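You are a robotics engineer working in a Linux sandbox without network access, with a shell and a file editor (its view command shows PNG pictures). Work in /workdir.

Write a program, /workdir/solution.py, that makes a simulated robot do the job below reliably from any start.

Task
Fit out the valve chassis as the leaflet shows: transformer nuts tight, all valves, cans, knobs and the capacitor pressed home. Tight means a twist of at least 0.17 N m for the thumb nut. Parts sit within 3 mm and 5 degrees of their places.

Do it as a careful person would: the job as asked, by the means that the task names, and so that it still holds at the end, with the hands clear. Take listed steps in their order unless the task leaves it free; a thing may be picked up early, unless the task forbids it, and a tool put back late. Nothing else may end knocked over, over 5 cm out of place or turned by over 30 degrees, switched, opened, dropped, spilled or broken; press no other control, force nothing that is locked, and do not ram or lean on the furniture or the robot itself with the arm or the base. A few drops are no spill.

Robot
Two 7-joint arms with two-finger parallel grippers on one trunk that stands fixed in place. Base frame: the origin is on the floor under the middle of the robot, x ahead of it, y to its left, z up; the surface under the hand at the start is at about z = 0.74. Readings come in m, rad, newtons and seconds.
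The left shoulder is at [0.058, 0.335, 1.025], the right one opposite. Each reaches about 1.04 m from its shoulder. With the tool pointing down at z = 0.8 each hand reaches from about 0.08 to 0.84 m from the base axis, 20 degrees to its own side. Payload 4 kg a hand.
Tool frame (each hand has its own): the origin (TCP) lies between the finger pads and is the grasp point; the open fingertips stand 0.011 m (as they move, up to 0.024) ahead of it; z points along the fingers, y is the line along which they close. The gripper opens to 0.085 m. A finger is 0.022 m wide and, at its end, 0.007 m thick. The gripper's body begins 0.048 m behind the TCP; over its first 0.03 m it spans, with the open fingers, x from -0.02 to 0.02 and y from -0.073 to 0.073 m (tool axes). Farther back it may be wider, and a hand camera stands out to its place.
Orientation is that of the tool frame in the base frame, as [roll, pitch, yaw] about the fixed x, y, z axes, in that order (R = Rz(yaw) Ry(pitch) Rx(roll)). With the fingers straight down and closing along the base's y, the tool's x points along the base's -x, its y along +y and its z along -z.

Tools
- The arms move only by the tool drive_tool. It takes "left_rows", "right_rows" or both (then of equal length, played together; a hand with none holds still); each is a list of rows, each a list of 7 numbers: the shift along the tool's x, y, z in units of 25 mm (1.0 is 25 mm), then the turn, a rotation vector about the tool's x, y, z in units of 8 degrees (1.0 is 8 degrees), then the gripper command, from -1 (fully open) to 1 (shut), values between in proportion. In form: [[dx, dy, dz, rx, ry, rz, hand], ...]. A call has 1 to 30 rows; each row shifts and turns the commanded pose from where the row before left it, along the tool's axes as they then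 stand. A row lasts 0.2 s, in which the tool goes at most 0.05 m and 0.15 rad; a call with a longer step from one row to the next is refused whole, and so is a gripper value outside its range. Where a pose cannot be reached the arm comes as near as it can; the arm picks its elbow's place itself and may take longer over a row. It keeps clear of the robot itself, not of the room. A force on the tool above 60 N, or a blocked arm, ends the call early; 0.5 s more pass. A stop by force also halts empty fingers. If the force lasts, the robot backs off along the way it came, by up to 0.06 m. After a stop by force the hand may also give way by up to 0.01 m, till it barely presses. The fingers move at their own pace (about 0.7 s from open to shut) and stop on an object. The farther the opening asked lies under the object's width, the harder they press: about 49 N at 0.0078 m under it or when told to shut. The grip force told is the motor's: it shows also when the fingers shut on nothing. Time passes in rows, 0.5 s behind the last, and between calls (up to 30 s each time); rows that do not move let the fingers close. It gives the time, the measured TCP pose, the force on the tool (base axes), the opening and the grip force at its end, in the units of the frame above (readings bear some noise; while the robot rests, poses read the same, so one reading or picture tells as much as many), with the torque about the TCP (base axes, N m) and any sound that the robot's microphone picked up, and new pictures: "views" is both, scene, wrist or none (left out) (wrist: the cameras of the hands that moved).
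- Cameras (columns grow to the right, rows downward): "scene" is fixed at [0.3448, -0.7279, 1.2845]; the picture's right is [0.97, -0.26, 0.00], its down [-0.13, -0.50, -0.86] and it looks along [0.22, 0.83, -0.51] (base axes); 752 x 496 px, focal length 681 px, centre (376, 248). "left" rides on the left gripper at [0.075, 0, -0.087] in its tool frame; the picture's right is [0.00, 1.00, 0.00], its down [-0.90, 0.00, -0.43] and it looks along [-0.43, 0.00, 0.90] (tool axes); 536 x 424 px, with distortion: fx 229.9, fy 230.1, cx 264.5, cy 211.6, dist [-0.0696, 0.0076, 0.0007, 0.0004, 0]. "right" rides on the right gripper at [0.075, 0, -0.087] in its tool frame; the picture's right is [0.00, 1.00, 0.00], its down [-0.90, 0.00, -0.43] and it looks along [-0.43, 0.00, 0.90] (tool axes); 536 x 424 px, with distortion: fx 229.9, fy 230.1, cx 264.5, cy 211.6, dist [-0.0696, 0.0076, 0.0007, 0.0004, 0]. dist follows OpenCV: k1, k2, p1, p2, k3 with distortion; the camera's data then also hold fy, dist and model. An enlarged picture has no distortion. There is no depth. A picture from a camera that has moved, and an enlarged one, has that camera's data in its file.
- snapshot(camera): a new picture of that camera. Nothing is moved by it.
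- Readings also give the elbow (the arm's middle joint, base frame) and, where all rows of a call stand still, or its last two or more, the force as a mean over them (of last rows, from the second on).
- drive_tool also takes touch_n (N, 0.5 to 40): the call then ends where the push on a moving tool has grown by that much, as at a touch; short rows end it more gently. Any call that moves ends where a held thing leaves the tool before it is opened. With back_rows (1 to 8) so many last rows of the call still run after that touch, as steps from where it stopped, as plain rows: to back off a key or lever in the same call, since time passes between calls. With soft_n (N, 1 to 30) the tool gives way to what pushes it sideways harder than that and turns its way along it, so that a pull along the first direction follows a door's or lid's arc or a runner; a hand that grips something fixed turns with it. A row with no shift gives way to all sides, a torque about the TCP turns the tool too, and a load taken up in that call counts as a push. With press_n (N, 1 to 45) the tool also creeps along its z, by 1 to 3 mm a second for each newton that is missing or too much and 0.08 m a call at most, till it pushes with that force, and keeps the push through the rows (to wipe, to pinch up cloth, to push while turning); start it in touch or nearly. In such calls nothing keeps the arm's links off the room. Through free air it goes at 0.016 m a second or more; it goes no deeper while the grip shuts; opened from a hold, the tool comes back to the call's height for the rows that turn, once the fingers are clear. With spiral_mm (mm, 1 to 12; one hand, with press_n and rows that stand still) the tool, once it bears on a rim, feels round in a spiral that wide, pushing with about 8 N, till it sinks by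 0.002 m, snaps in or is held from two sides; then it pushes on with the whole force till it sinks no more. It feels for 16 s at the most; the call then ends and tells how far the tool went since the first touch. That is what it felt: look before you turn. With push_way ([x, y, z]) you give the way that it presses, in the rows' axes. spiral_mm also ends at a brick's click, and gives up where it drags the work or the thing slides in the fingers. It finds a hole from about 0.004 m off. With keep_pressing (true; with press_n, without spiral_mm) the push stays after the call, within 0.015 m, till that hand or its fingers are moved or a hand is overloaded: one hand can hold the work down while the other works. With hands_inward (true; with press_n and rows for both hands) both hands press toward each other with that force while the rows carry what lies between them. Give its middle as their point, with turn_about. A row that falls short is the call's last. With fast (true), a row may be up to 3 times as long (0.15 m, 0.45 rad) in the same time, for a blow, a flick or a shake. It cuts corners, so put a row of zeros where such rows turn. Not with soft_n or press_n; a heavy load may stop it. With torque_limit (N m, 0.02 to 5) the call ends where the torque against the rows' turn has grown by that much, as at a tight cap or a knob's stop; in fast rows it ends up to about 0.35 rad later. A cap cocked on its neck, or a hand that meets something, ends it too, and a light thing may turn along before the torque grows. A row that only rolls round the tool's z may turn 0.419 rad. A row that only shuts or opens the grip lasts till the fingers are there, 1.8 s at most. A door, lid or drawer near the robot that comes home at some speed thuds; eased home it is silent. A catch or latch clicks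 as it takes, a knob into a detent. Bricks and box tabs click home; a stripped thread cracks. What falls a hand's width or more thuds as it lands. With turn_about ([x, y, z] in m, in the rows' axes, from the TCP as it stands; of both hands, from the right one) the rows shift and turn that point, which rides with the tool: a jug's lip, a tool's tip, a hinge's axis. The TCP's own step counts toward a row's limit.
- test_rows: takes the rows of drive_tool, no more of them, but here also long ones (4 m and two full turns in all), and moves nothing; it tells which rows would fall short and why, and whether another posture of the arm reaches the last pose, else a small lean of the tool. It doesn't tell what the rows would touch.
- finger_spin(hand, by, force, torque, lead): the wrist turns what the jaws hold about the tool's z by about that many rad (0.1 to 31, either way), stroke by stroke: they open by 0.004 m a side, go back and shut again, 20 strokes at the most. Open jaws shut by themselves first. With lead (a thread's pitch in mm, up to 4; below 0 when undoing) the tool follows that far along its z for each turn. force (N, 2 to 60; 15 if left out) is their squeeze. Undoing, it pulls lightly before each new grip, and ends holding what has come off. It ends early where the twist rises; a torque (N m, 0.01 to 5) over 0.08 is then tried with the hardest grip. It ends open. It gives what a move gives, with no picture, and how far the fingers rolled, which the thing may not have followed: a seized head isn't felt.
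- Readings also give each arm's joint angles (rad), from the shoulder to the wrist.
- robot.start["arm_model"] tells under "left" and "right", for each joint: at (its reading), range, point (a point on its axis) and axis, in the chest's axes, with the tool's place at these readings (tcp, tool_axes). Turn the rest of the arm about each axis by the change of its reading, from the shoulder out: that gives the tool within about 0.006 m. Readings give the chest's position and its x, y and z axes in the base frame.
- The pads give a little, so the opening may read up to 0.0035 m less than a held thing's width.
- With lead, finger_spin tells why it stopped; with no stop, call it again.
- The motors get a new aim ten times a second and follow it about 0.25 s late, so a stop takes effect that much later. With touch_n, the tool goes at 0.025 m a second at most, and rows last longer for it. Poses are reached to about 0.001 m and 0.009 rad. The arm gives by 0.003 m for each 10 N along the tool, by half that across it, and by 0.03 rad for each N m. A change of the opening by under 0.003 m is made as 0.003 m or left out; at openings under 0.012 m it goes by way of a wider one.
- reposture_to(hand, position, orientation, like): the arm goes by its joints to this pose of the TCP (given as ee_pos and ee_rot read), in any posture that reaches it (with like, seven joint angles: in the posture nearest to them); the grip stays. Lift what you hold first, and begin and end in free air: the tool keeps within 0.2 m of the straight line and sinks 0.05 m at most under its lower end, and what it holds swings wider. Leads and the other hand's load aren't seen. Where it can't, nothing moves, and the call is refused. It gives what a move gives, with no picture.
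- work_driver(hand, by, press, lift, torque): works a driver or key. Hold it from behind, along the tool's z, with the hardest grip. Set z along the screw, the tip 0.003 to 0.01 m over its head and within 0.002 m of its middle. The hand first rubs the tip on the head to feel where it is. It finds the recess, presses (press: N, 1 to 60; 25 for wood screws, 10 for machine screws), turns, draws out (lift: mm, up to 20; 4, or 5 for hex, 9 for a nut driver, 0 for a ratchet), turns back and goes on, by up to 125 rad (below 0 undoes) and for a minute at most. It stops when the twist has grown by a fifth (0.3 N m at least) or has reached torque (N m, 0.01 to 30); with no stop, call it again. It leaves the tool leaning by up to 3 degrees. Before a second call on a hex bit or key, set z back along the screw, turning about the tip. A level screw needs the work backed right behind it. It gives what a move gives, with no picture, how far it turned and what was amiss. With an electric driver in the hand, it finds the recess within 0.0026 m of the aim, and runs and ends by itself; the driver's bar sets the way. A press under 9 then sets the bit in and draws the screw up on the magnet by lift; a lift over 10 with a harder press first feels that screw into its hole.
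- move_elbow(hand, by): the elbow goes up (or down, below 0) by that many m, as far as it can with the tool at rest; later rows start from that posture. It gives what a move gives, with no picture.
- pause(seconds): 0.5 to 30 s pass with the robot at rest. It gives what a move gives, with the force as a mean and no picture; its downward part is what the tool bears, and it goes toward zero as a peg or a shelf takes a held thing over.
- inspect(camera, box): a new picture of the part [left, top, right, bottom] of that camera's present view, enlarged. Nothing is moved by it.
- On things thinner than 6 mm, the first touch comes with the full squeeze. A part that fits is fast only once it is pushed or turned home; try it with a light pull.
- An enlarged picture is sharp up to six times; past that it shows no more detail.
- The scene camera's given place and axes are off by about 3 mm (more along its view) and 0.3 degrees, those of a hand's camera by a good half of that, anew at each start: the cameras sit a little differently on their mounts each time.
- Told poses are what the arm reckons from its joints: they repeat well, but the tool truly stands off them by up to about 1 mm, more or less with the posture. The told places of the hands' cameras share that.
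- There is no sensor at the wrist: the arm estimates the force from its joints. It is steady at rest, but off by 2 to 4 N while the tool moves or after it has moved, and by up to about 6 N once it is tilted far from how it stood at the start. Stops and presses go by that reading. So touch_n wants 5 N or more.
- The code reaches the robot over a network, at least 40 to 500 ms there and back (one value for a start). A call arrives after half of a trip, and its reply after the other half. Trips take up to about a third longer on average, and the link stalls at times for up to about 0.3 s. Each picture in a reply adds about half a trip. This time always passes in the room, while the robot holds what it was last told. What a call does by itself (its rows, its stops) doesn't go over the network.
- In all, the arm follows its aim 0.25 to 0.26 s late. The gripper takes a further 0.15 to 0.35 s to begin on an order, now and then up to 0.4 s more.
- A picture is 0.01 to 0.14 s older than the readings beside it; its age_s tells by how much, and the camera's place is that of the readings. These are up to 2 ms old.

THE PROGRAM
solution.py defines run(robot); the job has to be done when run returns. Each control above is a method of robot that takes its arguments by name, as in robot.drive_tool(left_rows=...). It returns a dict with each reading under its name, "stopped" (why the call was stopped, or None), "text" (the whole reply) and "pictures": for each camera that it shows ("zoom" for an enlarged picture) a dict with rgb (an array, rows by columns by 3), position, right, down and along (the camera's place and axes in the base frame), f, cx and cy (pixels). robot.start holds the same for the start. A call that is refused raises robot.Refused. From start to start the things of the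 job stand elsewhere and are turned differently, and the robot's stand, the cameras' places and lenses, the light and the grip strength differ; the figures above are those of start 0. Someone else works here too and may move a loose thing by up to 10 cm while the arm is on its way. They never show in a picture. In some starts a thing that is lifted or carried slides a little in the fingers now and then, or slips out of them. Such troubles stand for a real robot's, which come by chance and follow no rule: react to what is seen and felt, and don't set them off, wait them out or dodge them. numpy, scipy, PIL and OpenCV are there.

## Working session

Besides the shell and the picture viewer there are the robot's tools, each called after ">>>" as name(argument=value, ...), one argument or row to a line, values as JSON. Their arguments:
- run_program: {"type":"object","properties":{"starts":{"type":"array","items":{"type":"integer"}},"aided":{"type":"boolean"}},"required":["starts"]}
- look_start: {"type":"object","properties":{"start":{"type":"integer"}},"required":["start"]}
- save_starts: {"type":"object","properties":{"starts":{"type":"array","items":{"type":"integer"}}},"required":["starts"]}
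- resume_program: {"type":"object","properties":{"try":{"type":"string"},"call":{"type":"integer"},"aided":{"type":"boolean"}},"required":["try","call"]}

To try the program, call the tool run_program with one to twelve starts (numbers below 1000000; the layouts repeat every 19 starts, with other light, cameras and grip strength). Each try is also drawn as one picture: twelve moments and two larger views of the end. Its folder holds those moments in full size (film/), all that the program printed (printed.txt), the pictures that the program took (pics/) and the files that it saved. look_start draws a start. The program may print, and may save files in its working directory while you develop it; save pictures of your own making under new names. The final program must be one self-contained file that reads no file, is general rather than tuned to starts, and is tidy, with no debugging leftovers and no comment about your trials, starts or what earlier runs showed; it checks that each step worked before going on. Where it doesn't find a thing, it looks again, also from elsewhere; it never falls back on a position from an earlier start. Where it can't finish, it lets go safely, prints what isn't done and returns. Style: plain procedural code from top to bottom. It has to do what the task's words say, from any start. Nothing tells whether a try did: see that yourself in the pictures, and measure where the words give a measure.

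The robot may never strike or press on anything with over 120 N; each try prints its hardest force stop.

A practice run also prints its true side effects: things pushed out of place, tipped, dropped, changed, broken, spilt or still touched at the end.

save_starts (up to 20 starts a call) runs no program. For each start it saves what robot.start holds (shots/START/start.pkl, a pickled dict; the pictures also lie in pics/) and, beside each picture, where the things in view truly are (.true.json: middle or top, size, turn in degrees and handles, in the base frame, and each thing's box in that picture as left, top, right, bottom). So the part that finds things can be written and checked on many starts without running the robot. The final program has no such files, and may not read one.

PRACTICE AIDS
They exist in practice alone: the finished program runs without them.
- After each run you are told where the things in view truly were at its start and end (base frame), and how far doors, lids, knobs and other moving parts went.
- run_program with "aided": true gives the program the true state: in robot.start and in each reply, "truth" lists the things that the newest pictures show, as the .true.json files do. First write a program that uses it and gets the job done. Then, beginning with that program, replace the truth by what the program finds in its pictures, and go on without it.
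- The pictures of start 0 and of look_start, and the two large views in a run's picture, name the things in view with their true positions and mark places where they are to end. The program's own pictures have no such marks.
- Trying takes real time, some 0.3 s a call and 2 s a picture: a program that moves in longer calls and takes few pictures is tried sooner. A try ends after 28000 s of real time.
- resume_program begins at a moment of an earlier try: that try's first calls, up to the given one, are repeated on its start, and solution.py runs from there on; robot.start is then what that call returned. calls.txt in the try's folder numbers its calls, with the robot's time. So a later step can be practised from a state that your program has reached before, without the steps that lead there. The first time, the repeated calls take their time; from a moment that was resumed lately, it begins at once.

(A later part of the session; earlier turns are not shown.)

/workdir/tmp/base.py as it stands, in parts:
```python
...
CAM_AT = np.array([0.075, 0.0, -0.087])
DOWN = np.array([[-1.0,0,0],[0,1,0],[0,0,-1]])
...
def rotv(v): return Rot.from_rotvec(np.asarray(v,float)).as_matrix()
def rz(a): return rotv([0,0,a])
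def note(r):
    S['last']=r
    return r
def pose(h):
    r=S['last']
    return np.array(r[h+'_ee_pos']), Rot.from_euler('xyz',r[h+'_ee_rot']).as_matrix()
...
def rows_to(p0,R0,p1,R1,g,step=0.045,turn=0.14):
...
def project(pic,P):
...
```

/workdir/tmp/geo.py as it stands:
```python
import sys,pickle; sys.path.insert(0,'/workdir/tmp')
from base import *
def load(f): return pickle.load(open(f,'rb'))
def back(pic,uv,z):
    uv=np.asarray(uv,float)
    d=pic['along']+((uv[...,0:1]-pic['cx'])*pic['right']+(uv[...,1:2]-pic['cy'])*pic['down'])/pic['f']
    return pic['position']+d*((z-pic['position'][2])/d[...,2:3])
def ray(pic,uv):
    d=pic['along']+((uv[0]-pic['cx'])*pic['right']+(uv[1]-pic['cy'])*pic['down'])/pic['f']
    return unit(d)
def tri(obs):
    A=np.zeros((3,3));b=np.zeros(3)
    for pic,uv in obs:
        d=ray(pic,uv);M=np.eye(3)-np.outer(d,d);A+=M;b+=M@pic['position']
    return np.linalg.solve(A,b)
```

```bash
cd /workdir; cat > tmp/fitch.py <<'E'
import sys; sys.path.insert(0,'/workdir/tmp')
from geo import *
from scipy.optimize import least_squares
from scipy.ndimage import map_coordinates,gaussian_filter
np.set_printoptions(precision=4,suppress=True,linewidth=150)
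d='/workdir/runs/004_start0/'
pics=[load(d+f'c{k}{s}.pkl') for k in range(4) for s in ('','_0','_1','_2')]
rings={'w1':[-.040,-.001,.054,.0102],'o1':[0,-.001,.054,.0135],'w2':[.04,-.001,.054,.0102],'o2':[.08,-.001,.054,.0135],'w3':[.12,-.001,.054,.0102],
'b1':[.02,.053,.054,.0115],'b2':[.07,.053,.054,.0115],'b3':[.12,.053,.054,.0115],'big':[-.038,.053,.054,.0165],'cap':[-.108,-.052,.054,.0165]}
N=list(rings)
def adj(p,m):
    q=dict(p);A=np.array([p['right'],p['down'],p['along']]).T
    q['position']=p['position']+A@m[:3];A=A@rotv(m[3:6]);q['right'],q['down'],q['along']=A.T;return q
x=np.r_[np.zeros(6),np.array([rings[n] for n in N]).ravel()]
Rc=rz(np.radians(-25));C=np.array([.5015,.113,.74])
th=np.linspace(0,2*np.pi,60,endpoint=False)
def circ(g,th): return C+(np.array([g[0],g[1],g[2]])+g[3]*np.c_[np.cos(th),np.sin(th),0*th])@Rc.T
ims=[gaussian_filter(p['rgb'].astype(float),(0.7,0.7,0)) for p in pics]
for it,rng in enumerate((.002,.0015,.001,.0007,.0005)):
    obs=[]
    for i,p in enumerate(pics):
        q=adj(p,x[:6])
        for j in range(len(N)):
            g=x[6+4*j:10+4*j];uv=project(q,circ(g,th));n=project(q,circ(g+[0,0,0,rng],th))-uv
            ok=(uv[:,0]>8)&(uv[:,0]<528)&(uv[:,1]>8)&(uv[:,1]<(375 if i%4==0 else 413))
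            if ok.sum()<30: continue
            s=np.linspace(-1,1,41);pts=uv[:,None]+s[None,:,None]*n[:,None]
            v=np.stack([map_coordinates(ims[i][...,c],[pts[...,1]-0.5,pts[...,0]-0.5],order=3,mode='nearest') for c in range(3)],-1)
            gr=np.linalg.norm(np.gradient(v,axis=1),axis=-1);k=gr.argmax(1);ok&=(k>0)&(k<40)
            e=pts[np.arange(len(th)),k]
            obs.append((i,j,th[ok],e[ok],n[ok]/np.linalg.norm(n[ok],axis=1)[:,None]))
    def res(x):
        Q=[adj(p,x[:6]) for p in pics]
        return np.concatenate([((project(Q[i],circ(x[6+4*j:10+4*j],t))-e)*n).sum(1)*900/Q[i]['f'] for i,j,t,e,n in obs]+[x[:3]*200,x[3:6]*100])
    r=least_squares(res,x,loss='soft_l1',x_scale=1e-3);x=r.x;print(np.median(abs(r.fun)),x[:6])
for j,n in enumerate(N): print(n,x[6+4*j:10+4*j])
pickle.dump(x,open('/workdir/tmp/fit.pkl','wb'))
E
python3 tmp/fitch.py
```

```text
2.4563028217530505 [ 0.0033  0.0044 -0.0013  0.0164 -0.0063 -0.0173]
1.7042240229740067 [ 0.0031  0.0113 -0.0183  0.0231  0.0097 -0.0642]
1.0890085679464554 [ 0.0025  0.0123 -0.0197  0.0253  0.017  -0.0803]
0.7582073140571013 [ 0.0024  0.0129 -0.0202  0.027   0.0199 -0.0875]
0.5476301549864311 [ 0.0025  0.0124 -0.0185  0.0274  0.0202 -0.0896]
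w1 [-0.0425 -0.0039  0.0548  0.011 ]
o1 [ 0.0007 -0.0013  0.0551  0.0144]
w2 [0.0432 0.003  0.0544 0.0098]
o2 [0.0859 0.0068 0.0531 0.0145]
w3 [0.1304 0.0108 0.0524 0.0101]
b1 [0.0162 0.0587 0.0517 0.0111]
b2 [0.0709 0.0641 0.0481 0.0126]
b3 [0.1279 0.0707 0.0439 0.0125]
big [-0.046   0.0535  0.0532  0.0176]
cap [-0.1108 -0.0663  0.0547  0.0177]
```

```bash
cd /workdir; python3 - <<'E'
import sys; sys.path.insert(0,'/workdir/tmp')
from geo import *
d='/workdir/runs/004_start0/'
Rc=rz(np.radians(-25));C=np.array([.501,.113,.74])
out=[]
for k in range(4):
    p=load(d+f'c{k}.pkl')
    X,Y=np.meshgrid(np.arange(-.16,.16,.0004),np.arange(.09,-.09,-.0004))
    P=C+np.stack([X,Y,0*X+.054],-1)@Rc.T
    uv=project(p,P).astype(np.float32)
    im=cv2.remap(p['rgb'],uv[...,0]-.5,uv[...,1]-.5,cv2.INTER_CUBIC)[:,:,::-1].copy()
    for x,y in [(-.04,0),(0,0),(.04,0),(.08,0),(.12,0),(.02,.054),(.07,.054),(.12,.054),(-.038,.054),(-.108,-.052)]:
        cv2.drawMarker(im,(int((x+.16)/.0004),int((.09-y)/.0004)),(0,255,0),cv2.MARKER_CROSS,10)
    out.append(im)
cv2.imwrite('/workdir/tmp/a.png',np.vstack([np.hstack(out[:2]),np.hstack(out[2:])]))
E
```

```text
(no output)
```

View /workdir/tmp/a.png

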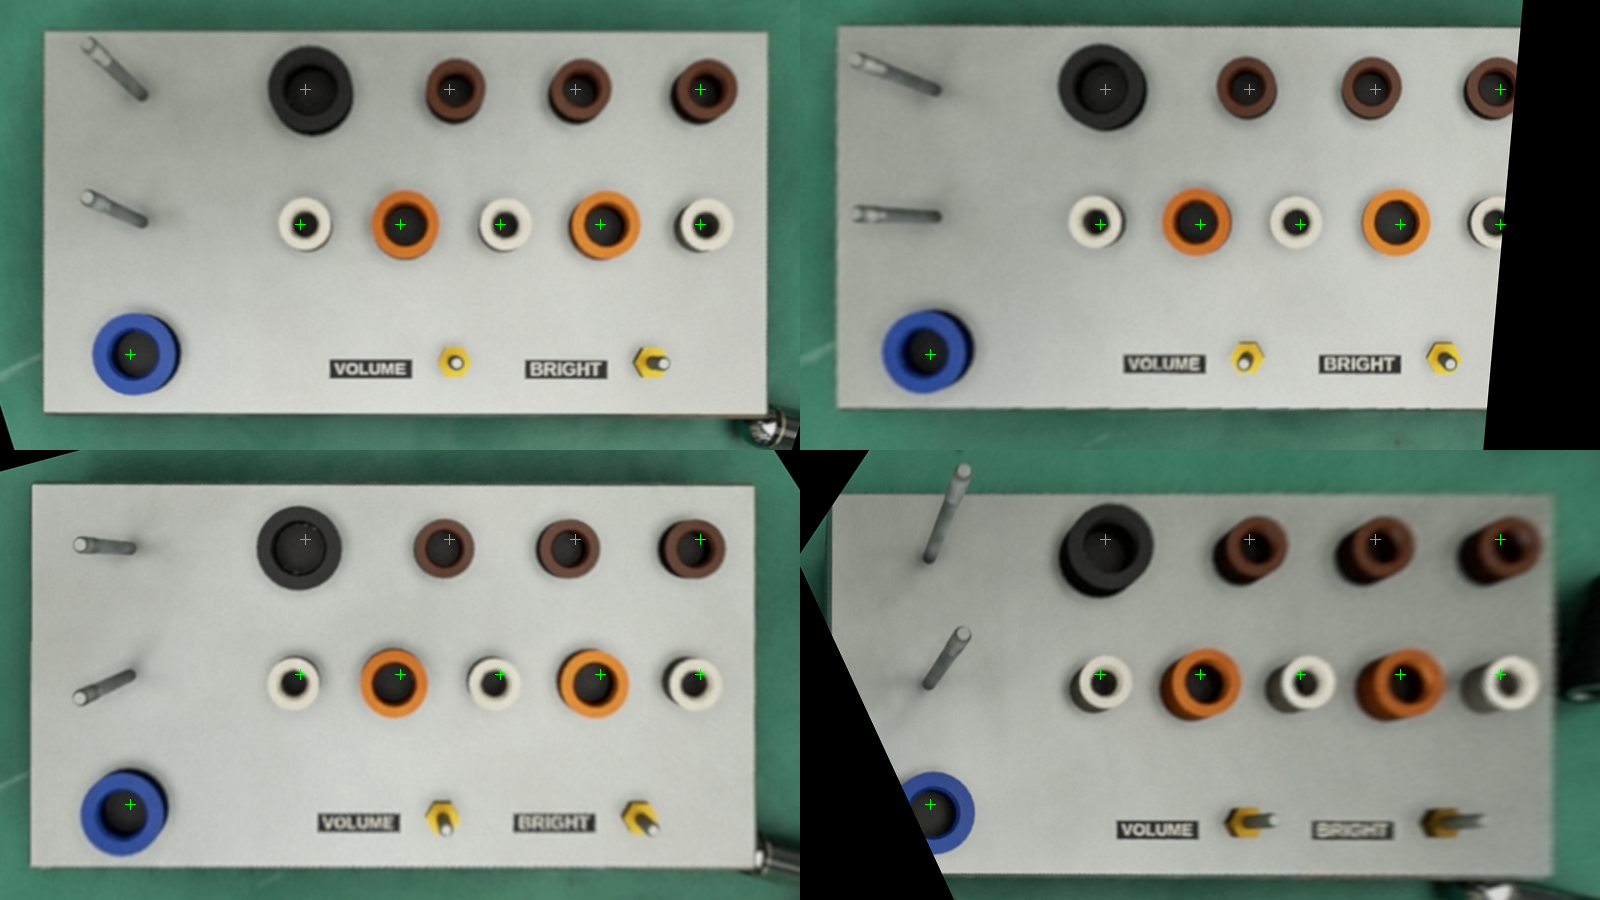

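```bash
cd /workdir; cat > tmp/fitch.py <<'E'
import sys; sys.path.insert(0,'/workdir/tmp')
from geo import *
from scipy.optimize import least_squares
from scipy.ndimage import map_coordinates,gaussian_filter
np.set_printoptions(precision=4,suppress=True,linewidth=150)
d='/workdir/runs/004_start0/'
pics=[load(d+f'c{k}{s}.pkl') for k in range(4) for s in ('','_0','_1','_2')]
rings={'w1':[-.040,-.001,.054,.0102],'o1':[0,-.001,.054,.0135],'w2':[.04,-.001,.054,.0102],'o2':[.08,-.001,.054,.0135],'w3':[.12,-.001,.054,.0102],
'b1':[.02,.053,.054,.0115],'b2':[.07,.053,.054,.0115],'b3':[.12,.053,.054,.0115],'big':[-.038,.053,.054,.0165],'cap':[-.108,-.053,.054,.0165]}
N=list(rings)
def adj(p,m):
    q=dict(p);A=np.array([p['right'],p['down'],p['along']]).T
    q['position']=p['position']+A@m[:3];A=A@rotv(m[3:6]);q['right'],q['down'],q['along']=A.T;return q
Rc=rz(np.radians(-25));C=np.array([.501,.113,.74])
# per view pose from hand-picked ring centres in the rectified views
pk=[[(304,224),(405,225),(505,224),(604,225),(706,224),(455,89),(581,89),(707,89),(310,89),(134,354)],
[(1094,222),(1196,222),(1296,222),(1397,222),None,(1246,87),(1371,87),None,(1102,86),(924,352)],
[(293,683),(394,683),(494,683),(595,683),(695,683),(444,548),(569,548),(694,548),(299,548),(122,814)],
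[(1106,682),(1207,682),(1308,682),(1410,682),(1512,682),(1258,545),(1385,545),(1512,545),(1111,546),None]]
M=[]
for k in range(4):
    p=pics[4*k];X=[];U=[]
    for n,q in zip(N,pk[k]):
        if q is None: continue
        a=np.array([(q[0]%800)*.0004-.16,.09-(q[1]%450)*.0004,.054]);U.append(project(p,C+Rc@a));X.append(C+Rc@rings[n][:3])
    r=least_squares(lambda m:np.r_[(project(adj(p,m),np.array(X))-U).ravel(),m[:3]*100,m[3:]*100],np.zeros(6),x_scale=1e-3);M.append(r.x);print(r.x)
x=np.r_[np.ravel(M),np.array([rings[n] for n in N]).ravel()];x0=x.copy()
th=np.linspace(0,2*np.pi,60,endpoint=False)
def circ(g,th): return C+(np.array([g[0],g[1],g[2]])+g[3]*np.c_[np.cos(th),np.sin(th),0*th])@Rc.T
ims=[gaussian_filter(p['rgb'].astype(float),(0.7,0.7,0)) for p in pics]
def cams(x): return [adj(p,x[6*(i//4):6*(i//4)+6]) for i,p in enumerate(pics)]
for it,rng in enumerate((.001,.0007,.0005,.0005)):
    obs=[]
    for i,q in enumerate(cams(x)):
        for j in range(len(N)):
            g=x[24+4*j:28+4*j];uv=project(q,circ(g,th));n=project(q,circ(g+[0,0,0,rng],th))-uv
            ok=(uv[:,0]>8)&(uv[:,0]<528)&(uv[:,1]>8)&(uv[:,1]<(375 if i%4==0 else 413))
            if ok.sum()<30: continue
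            s=np.linspace(-1,1,41);pts=uv[:,None]+s[None,:,None]*n[:,None]
            v=np.stack([map_coordinates(ims[i][...,c],[pts[...,1]-0.5,pts[...,0]-0.5],order=3,mode='nearest') for c in range(3)],-1)
            gr=np.linalg.norm(np.gradient(v,axis=1),axis=-1);k=gr.argmax(1);ok&=(k>0)&(k<40)
            e=pts[np.arange(len(th)),k]
            obs.append((i,j,th[ok],e[ok],n[ok]/np.linalg.norm(n[ok],axis=1)[:,None]))
    def res(x):
        Q=cams(x);G=x[24:].reshape(-1,4)
        return np.concatenate([((project(Q[i],circ(G[j],t))-e)*n).sum(1)*900/Q[i]['f'] for i,j,t,e,n in obs]+[x[:24]*100,1e5*(G[[0,4],:3]-x0[24:].reshape(-1,4)[[0,4],:3]).ravel(),1e5*(G[[5],2]-.054)])
    r=least_squares(res,x,loss='soft_l1',x_scale=1e-3);x=r.x;print(np.median(abs(r.fun)));
print(x[:24].reshape(4,6))
for j,n in enumerate(N): print(n,x[24+4*j:28+4*j])
Q=cams(x);pickle.dump(Q,open('/workdir/tmp/fit.pkl','wb'))
E
python3 tmp/fitch.py;  python3 - <<'E'
import sys; sys.path.insert(0,'/workdir/tmp')
from geo import *
Q=load('/workdir/tmp/fit.pkl')
Rc=rz(np.radians(-25));C=np.array([.501,.113,.74])
def patch(p,c,z,half=.02,res=.0001):
    X,Y=np.meshgrid(np.arange(-half,half,res),np.arange(half,-half,-res))
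    P=C+np.stack([X+c[0],Y+c[1],0*X+z],-1)@Rc.T
    uv=project(p,P).astype(np.float32)
    im=cv2.remap(p['rgb'],uv[...,0]-.5,uv[...,1]-.5,cv2.INTER_CUBIC)[:,:,::-1].copy()
    for k in range(0,400,10): cv2.line(im,(k,197 if k%50 else 192),(k,203),(0,255,0)); cv2.line(im,(197 if k%50 else 192,k),(203,k),(0,255,0))
    return im
L=[patch(Q[2],(-.04,-.001),.054),patch(Q[2],(0,-.001),.054),patch(Q[10],(.02,.053),.054),patch(Q[10],(-.038,.053),.054),
patch(Q[0],(-.108,-.053),.054),patch(Q[1],(-.108,.001),.091),patch(Q[13],(-.108,.001),.091),patch(Q[9],(-.108,.053),.091),
patch(Q[0],(.02,-.056),.060),patch(Q[14],(.02,-.056),.060),patch(Q[0],(.1,-.056),.060),patch(Q[15],(.1,-.056),.060)]
cv2.imwrite('/workdir/tmp/a.png',np.vstack([np.hstack(L[i:i+4]) for i in (0,4,8)]))
E
```

```text
[ 0.0011 -0.001   0.0002  0.0014  0.0031 -0.0006]
[ 0.0025 -0.0017  0.0002  0.001  -0.0011 -0.0022]
[ 0.0022 -0.0011  0.0003  0.0023  0.0027  0.0009]
[ 0.0026 -0.0011  0.0014  0.0023  0.0008  0.0004]
0.28567080831170866
0.26841224397747726
0.24267335824599862
0.24619229041526858
[[ 0.0016 -0.0024  0.0008 -0.0022  0.002  -0.0016]
 [ 0.0022 -0.0013  0.0009  0.0041  0.0004 -0.002 ]
 [ 0.0024 -0.0008  0.0012  0.0051  0.003  -0.0006]
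 [ 0.0016 -0.001   0.0016  0.0025  0.004   0.0004]]
w1 [-0.04   -0.001   0.054   0.0102]
o1 [ 0.     -0.001   0.0538  0.0134]
w2 [ 0.04   -0.001   0.054   0.0102]
o2 [ 0.08   -0.001   0.0538  0.0134]
w3 [ 0.12   -0.001   0.054   0.0103]
b1 [0.0199 0.0529 0.054  0.0119]
b2 [0.07   0.053  0.0538 0.0119]
b3 [0.1201 0.053  0.0537 0.012 ]
big [-0.038   0.053   0.0539  0.0169]
cap [-0.108  -0.053   0.0537  0.0164]
```

View /workdir/tmp/a.png

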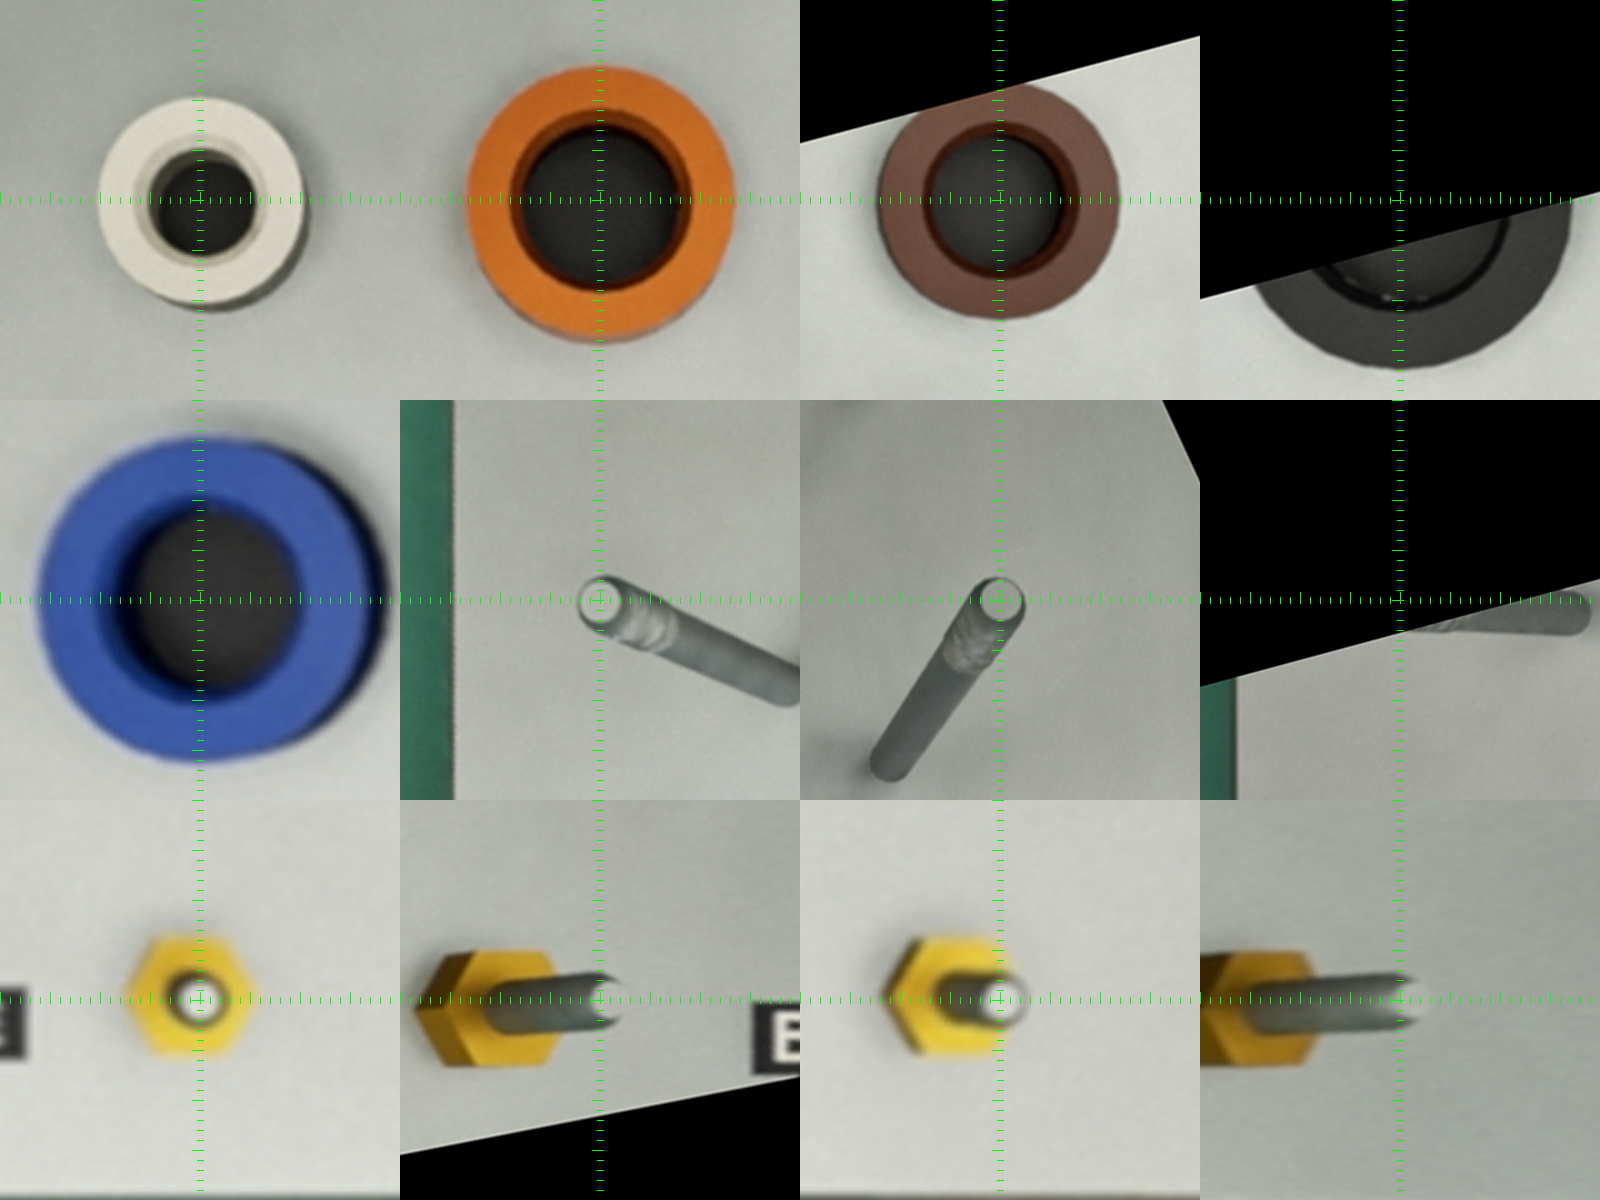

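```bash
cd /workdir; cat >> tmp/base.py <<'E'
def move2(robot,goals,g=-1):
    L={}
    n=max(len(rows_to(*pose(h),np.array(p,float),R,g)) for h,(p,R) in goals.items())
    for h,(p,R) in goals.items():
        rows=rows_to(*pose(h),np.array(p,float),R,g)
        L[h+'_rows']=[[x*len(rows)/n for x in rows[0][:6]]+[g]]*0
        p0,R0=pose(h);rv=Rot.from_matrix(R0.T@R).as_rotvec()/n
        for i in range(n):
            L[h+'_rows'].append([float(x) for x in list(R0.T@(np.array(p)-pose(h)[0])/n/0.025)+list(rv/np.radians(8))+[g]]);R0=R0@rotv(rv)
    r=note(robot.drive_tool(**L,views='none'))
    if r['stopped']: print('STOP',r['stopped'])
    return r
E
cat tmp/base.py > solution.py; cat >> solution.py <<'E'
def run(robot):
    import pickle
    note(robot.start)
    out=[]
    for j,y in enumerate((-0.44,-0.24,-0.04)):
        for x,t in ((0.37,0),(0.54,0),(0.66,12))[::1 if j%2==0 else -1]:
            R=rotv([0,-np.radians(t),0])@DOWN
            r=move2(robot,{h:(np.array([x,y+dy,1.10])-R@CAM_AT,R) for h,dy in (('right',0),('left',0.6))})
            for h in ('right','left'):
                z=robot.inspect(camera=h,box=[130,28,398,240])
                p=z['pictures']['zoom'];p['hand']=h;p['pose']=pose(h);p['q']=r[h+'_joint angles'];out.append(p)
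    pickle.dump(dict(pics=out,truth=robot.start['truth']),open('survey.pkl','wb'))
E
```

```text
(no output)
```

>>> run_program(
  starts=[0,1,2,3],
  aided=true,
)

```text
start 0: the program ran to its end; ended at 27 s after 27 calls; force stops 0; side effects: none; picture: runs/005_start0/film.png
truly, at the start (base frame, m): valve chassis middle [0.501, 0.113, 0.785], turned -25.0 degrees; mains transformer middle [0.465, 0.385, 0.758], turned 105.0 degrees; small valve middle [0.691, -0.149, 0.749], turned -67.0 degrees; small valve middle [0.557, -0.062, 0.749], turned -121.0 degrees; small valve middle [0.492, -0.157, 0.749], turned 144.0 degrees; tall valve middle [0.636, -0.053, 0.751], turned 53.0 degrees; tall valve middle [0.769, 0.176, 0.751], turned -60.0 degrees; tall valve middle [0.749, -0.289, 0.751], turned 79.0 degrees; large valve middle [0.707, -0.202, 0.755], turned -34.0 degrees; copper coil can middle [0.594, 0.305, 0.753], turned -7.0 degrees; copper coil can middle [0.527, 0.346, 0.753], turned -176.0 degrees; smoothing capacitor middle [0.688, 0.335, 0.755], turned 72.0 degrees; screening can middle [0.755, -0.054, 0.753], turned 115.0 degrees; screening can middle [0.824, -0.148, 0.753], turned -110.0 degrees; screening can middle [0.724, 0.049, 0.753], turned 45.0 degrees; control knob middle [0.821, 0.428, 0.749], turned -37.0 degrees
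truly, at the end (base frame, m): valve chassis middle [0.501, 0.113, 0.785], turned -25.0 degrees; mains transformer middle [0.465, 0.385, 0.758], turned 105.0 degrees; small valve middle [0.691, -0.149, 0.749], turned -67.0 degrees; small valve middle [0.557, -0.062, 0.749], turned -121.0 degrees; small valve middle [0.492, -0.157, 0.749], turned 144.0 degrees; tall valve middle [0.636, -0.053, 0.751], turned 53.0 degrees; tall valve middle [0.769, 0.176, 0.751], turned -60.0 degrees; tall valve middle [0.749, -0.289, 0.751], turned 79.0 degrees; large valve middle [0.707, -0.202, 0.755], turned -34.0 degrees; copper coil can middle [0.594, 0.305, 0.753], turned -7.0 degrees; copper coil can middle [0.527, 0.346, 0.753], turned -176.0 degrees; smoothing capacitor middle [0.688, 0.335, 0.755], turned 72.0 degrees; screening can middle [0.755, -0.054, 0.753], turned 115.0 degrees; screening can middle [0.824, -0.148, 0.753], turned -110.0 degrees; screening can middle [0.724, 0.049, 0.753], turned 45.0 degrees; control knob middle [0.821, 0.428, 0.749], turned -37.0 degrees

start 1: the program ran to its end; ended at 20 s after 27 calls; force stops 0; side effects: none; picture: runs/005_start1/film.png
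truly, at the start (base frame, m): valve chassis middle [0.495, 0.169, 0.785], turned 6.0 degrees; mains transformer middle [0.744, 0.549, 0.758], turned 105.0 degrees; small valve middle [0.618, -0.305, 0.749], turned 53.0 degrees; small valve middle [0.781, -0.007, 0.749], turned -94.0 degrees; small valve middle [0.785, -0.235, 0.749], turned 27.0 degrees; tall valve middle [0.535, -0.308, 0.751], turned -122.0 degrees; tall valve middle [0.704, -0.236, 0.751], turned -101.0 degrees; tall valve middle [0.487, -0.031, 0.751], turned -112.0 degrees; large valve middle [0.4, -0.117, 0.755], turned -84.0 degrees; copper coil can middle [0.478, 0.433, 0.753], turned 34.0 degrees; copper coil can middle [0.724, 0.232, 0.753], turned -10.0 degrees; smoothing capacitor middle [0.689, 0.425, 0.755], turned -84.0 degrees; screening can middle [0.723, -0.341, 0.753], turned -126.0 degrees; screening can middle [0.492, -0.131, 0.753], turned 143.0 degrees; screening can middle [0.724, -0.157, 0.753], turned -143.0 degrees; control knob middle [0.5, 0.346, 0.749], turned -28.0 degrees
truly, at the end (base frame, m): valve chassis middle [0.495, 0.169, 0.785], turned 6.0 degrees; mains transformer middle [0.744, 0.549, 0.758], turned 105.0 degrees; small valve middle [0.618, -0.305, 0.749], turned 53.0 degrees; small valve middle [0.781, -0.007, 0.749], turned -94.0 degrees; small valve middle [0.785, -0.235, 0.749], turned 27.0 degrees; tall valve middle [0.535, -0.308, 0.751], turned -122.0 degrees; tall valve middle [0.704, -0.236, 0.751], turned -101.0 degrees; tall valve middle [0.487, -0.031, 0.751], turned -112.0 degrees; large valve middle [0.4, -0.117, 0.755], turned -84.0 degrees; copper coil can middle [0.478, 0.433, 0.753], turned 34.0 degrees; copper coil can middle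 [0.724, 0.232, 0.753], turned -10.0 degrees; smoothing capacitor middle [0.689, 0.425, 0.755], turned -84.0 degrees; screening can middle [0.723, -0.341, 0.753], turned -126.0 degrees; screening can middle [0.492, -0.131, 0.753], turned 143.0 degrees; screening can middle [0.724, -0.157, 0.753], turned -143.0 degrees; control knob middle [0.5, 0.346, 0.749], turned -28.0 degrees

start 2: the program ran to its end; ended at 25 s after 27 calls; force stops 0; side effects: none; picture: runs/005_start2/film.png
truly, at the start (base frame, m): valve chassis middle [0.59, 0.1, 0.785], turned -90.0 degrees; mains transformer middle [0.681, 0.383, 0.758], turned -94.0 degrees; small valve middle [0.414, -0.037, 0.749], turned 122.0 degrees; small valve middle [0.717, 0.057, 0.749], turned 85.0 degrees; small valve middle [0.721, -0.113, 0.749], turned 119.0 degrees; tall valve middle [0.719, -0.041, 0.751], turned 75.0 degrees; tall valve middle [0.64, -0.393, 0.751], turned -79.0 degrees; tall valve middle [0.746, -0.206, 0.751], turned 93.0 degrees; large valve middle [0.404, 0.023, 0.755], turned 138.0 degrees; copper coil can middle [0.656, 0.458, 0.753], turned -173.0 degrees; copper coil can middle [0.458, 0.171, 0.753], turned 87.0 degrees; smoothing capacitor middle [0.734, 0.177, 0.755], turned 32.0 degrees; screening can middle [0.4, -0.341, 0.753], turned -150.0 degrees; screening can middle [0.825, -0.268, 0.753], turned 0.0 degrees; screening can middle [0.81, -0.137, 0.753], turned -41.0 degrees; control knob middle [0.547, 0.592, 0.749], turned -58.0 degrees
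truly, at the end (base frame, m): valve chassis middle [0.59, 0.1, 0.785], turned -90.0 degrees; mains transformer middle [0.681, 0.383, 0.758], turned -94.0 degrees; small valve middle [0.414, -0.037, 0.749], turned 122.0 degrees; small valve middle [0.717, 0.057, 0.749], turned 85.0 degrees; small valve middle [0.721, -0.113, 0.749], turned 119.0 degrees; tall valve middle [0.719, -0.041, 0.751], turned 75.0 degrees; tall valve middle [0.64, -0.393, 0.751], turned -79.0 degrees; tall valve middle [0.746, -0.206, 0.751], turned 93.0 degrees; large valve middle [0.404, 0.023, 0.755], turned 138.0 degrees; copper coil can middle [0.656, 0.458, 0.753], turned -173.0 degrees; copper coil can middle [0.458, 0.171, 0.753], turned 87.0 degrees; smoothing capacitor middle [0.734, 0.177, 0.755], turned 32.0 degrees; screening can middle [0.4, -0.341, 0.753], turned -150.0 degrees; screening can middle [0.825, -0.268, 0.753], turned 0.0 degrees; screening can middle [0.81, -0.137, 0.753], turned -41.0 degrees; control knob middle [0.547, 0.592, 0.749], turned -58.0 degrees

start 3: the program ran to its end; ended at 23 s after 27 calls; force stops 0; side effects: none; picture: runs/005_start3/film.png
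truly, at the start (base frame, m): valve chassis middle [0.647, -0.003, 0.785], turned -106.0 degrees; mains transformer middle [0.694, 0.471, 0.758], turned 85.0 degrees; small valve middle [0.789, -0.361, 0.749], turned 99.0 degrees; small valve middle [0.482, 0.009, 0.749], turned -173.0 degrees; small valve middle [0.72, -0.434, 0.749], turned 142.0 degrees; tall valve middle [0.506, -0.183, 0.751], turned -16.0 degrees; tall valve middle [0.75, -0.474, 0.751], turned -149.0 degrees; tall valve middle [0.75, -0.326, 0.751], turned -118.0 degrees; large valve middle [0.814, -0.461, 0.755], turned -124.0 degrees; copper coil can middle [0.715, 0.395, 0.753], turned 64.0 degrees; copper coil can middle [0.392, 0.246, 0.753], turned 61.0 degrees; smoothing capacitor middle [0.609, 0.183, 0.756], turned -66.0 degrees; screening can middle [0.447, -0.332, 0.753], turned -64.0 degrees; screening can middle [0.75, -0.225, 0.753], turned 78.0 degrees; screening can middle [0.527, -0.504, 0.753], turned -41.0 degrees; control knob middle [0.478, 0.264, 0.749], turned 0.0 degrees
truly, at the end (base frame, m): valve chassis middle [0.647, -0.003, 0.785], turned -106.0 degrees; mains transformer middle [0.694, 0.471, 0.758], turned 85.0 degrees; small valve middle [0.789, -0.361, 0.749], turned 99.0 degrees; small valve middle [0.482, 0.009, 0.749], turned -173.0 degrees; small valve middle [0.72, -0.434, 0.749], turned 142.0 degrees; tall valve middle [0.506, -0.183, 0.751], turned -16.0 degrees; tall valve middle [0.75, -0.474, 0.751], turned -149.0 degrees; tall valve middle [0.75, -0.326, 0.751], turned -118.0 degrees; large valve middle [0.814, -0.461, 0.755], turned -124.0 degrees; copper coil can middle [0.715, 0.395, 0.753], turned 64.0 degrees; copper coil can middle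 [0.392, 0.246, 0.753], turned 61.0 degrees; smoothing capacitor middle [0.609, 0.183, 0.756], turned -66.0 degrees; screening can middle [0.447, -0.332, 0.753], turned -64.0 degrees; screening can middle [0.75, -0.225, 0.753], turned 78.0 degrees; screening can middle [0.527, -0.504, 0.753], turned -41.0 degrees; control knob middle [0.478, 0.264, 0.749], turned 0.0 degrees
```

```bash
ls /workdir/runs
```

```text
002_start0
003_start0
004_start0
005_start0
005_start1
005_start2
005_start3
```

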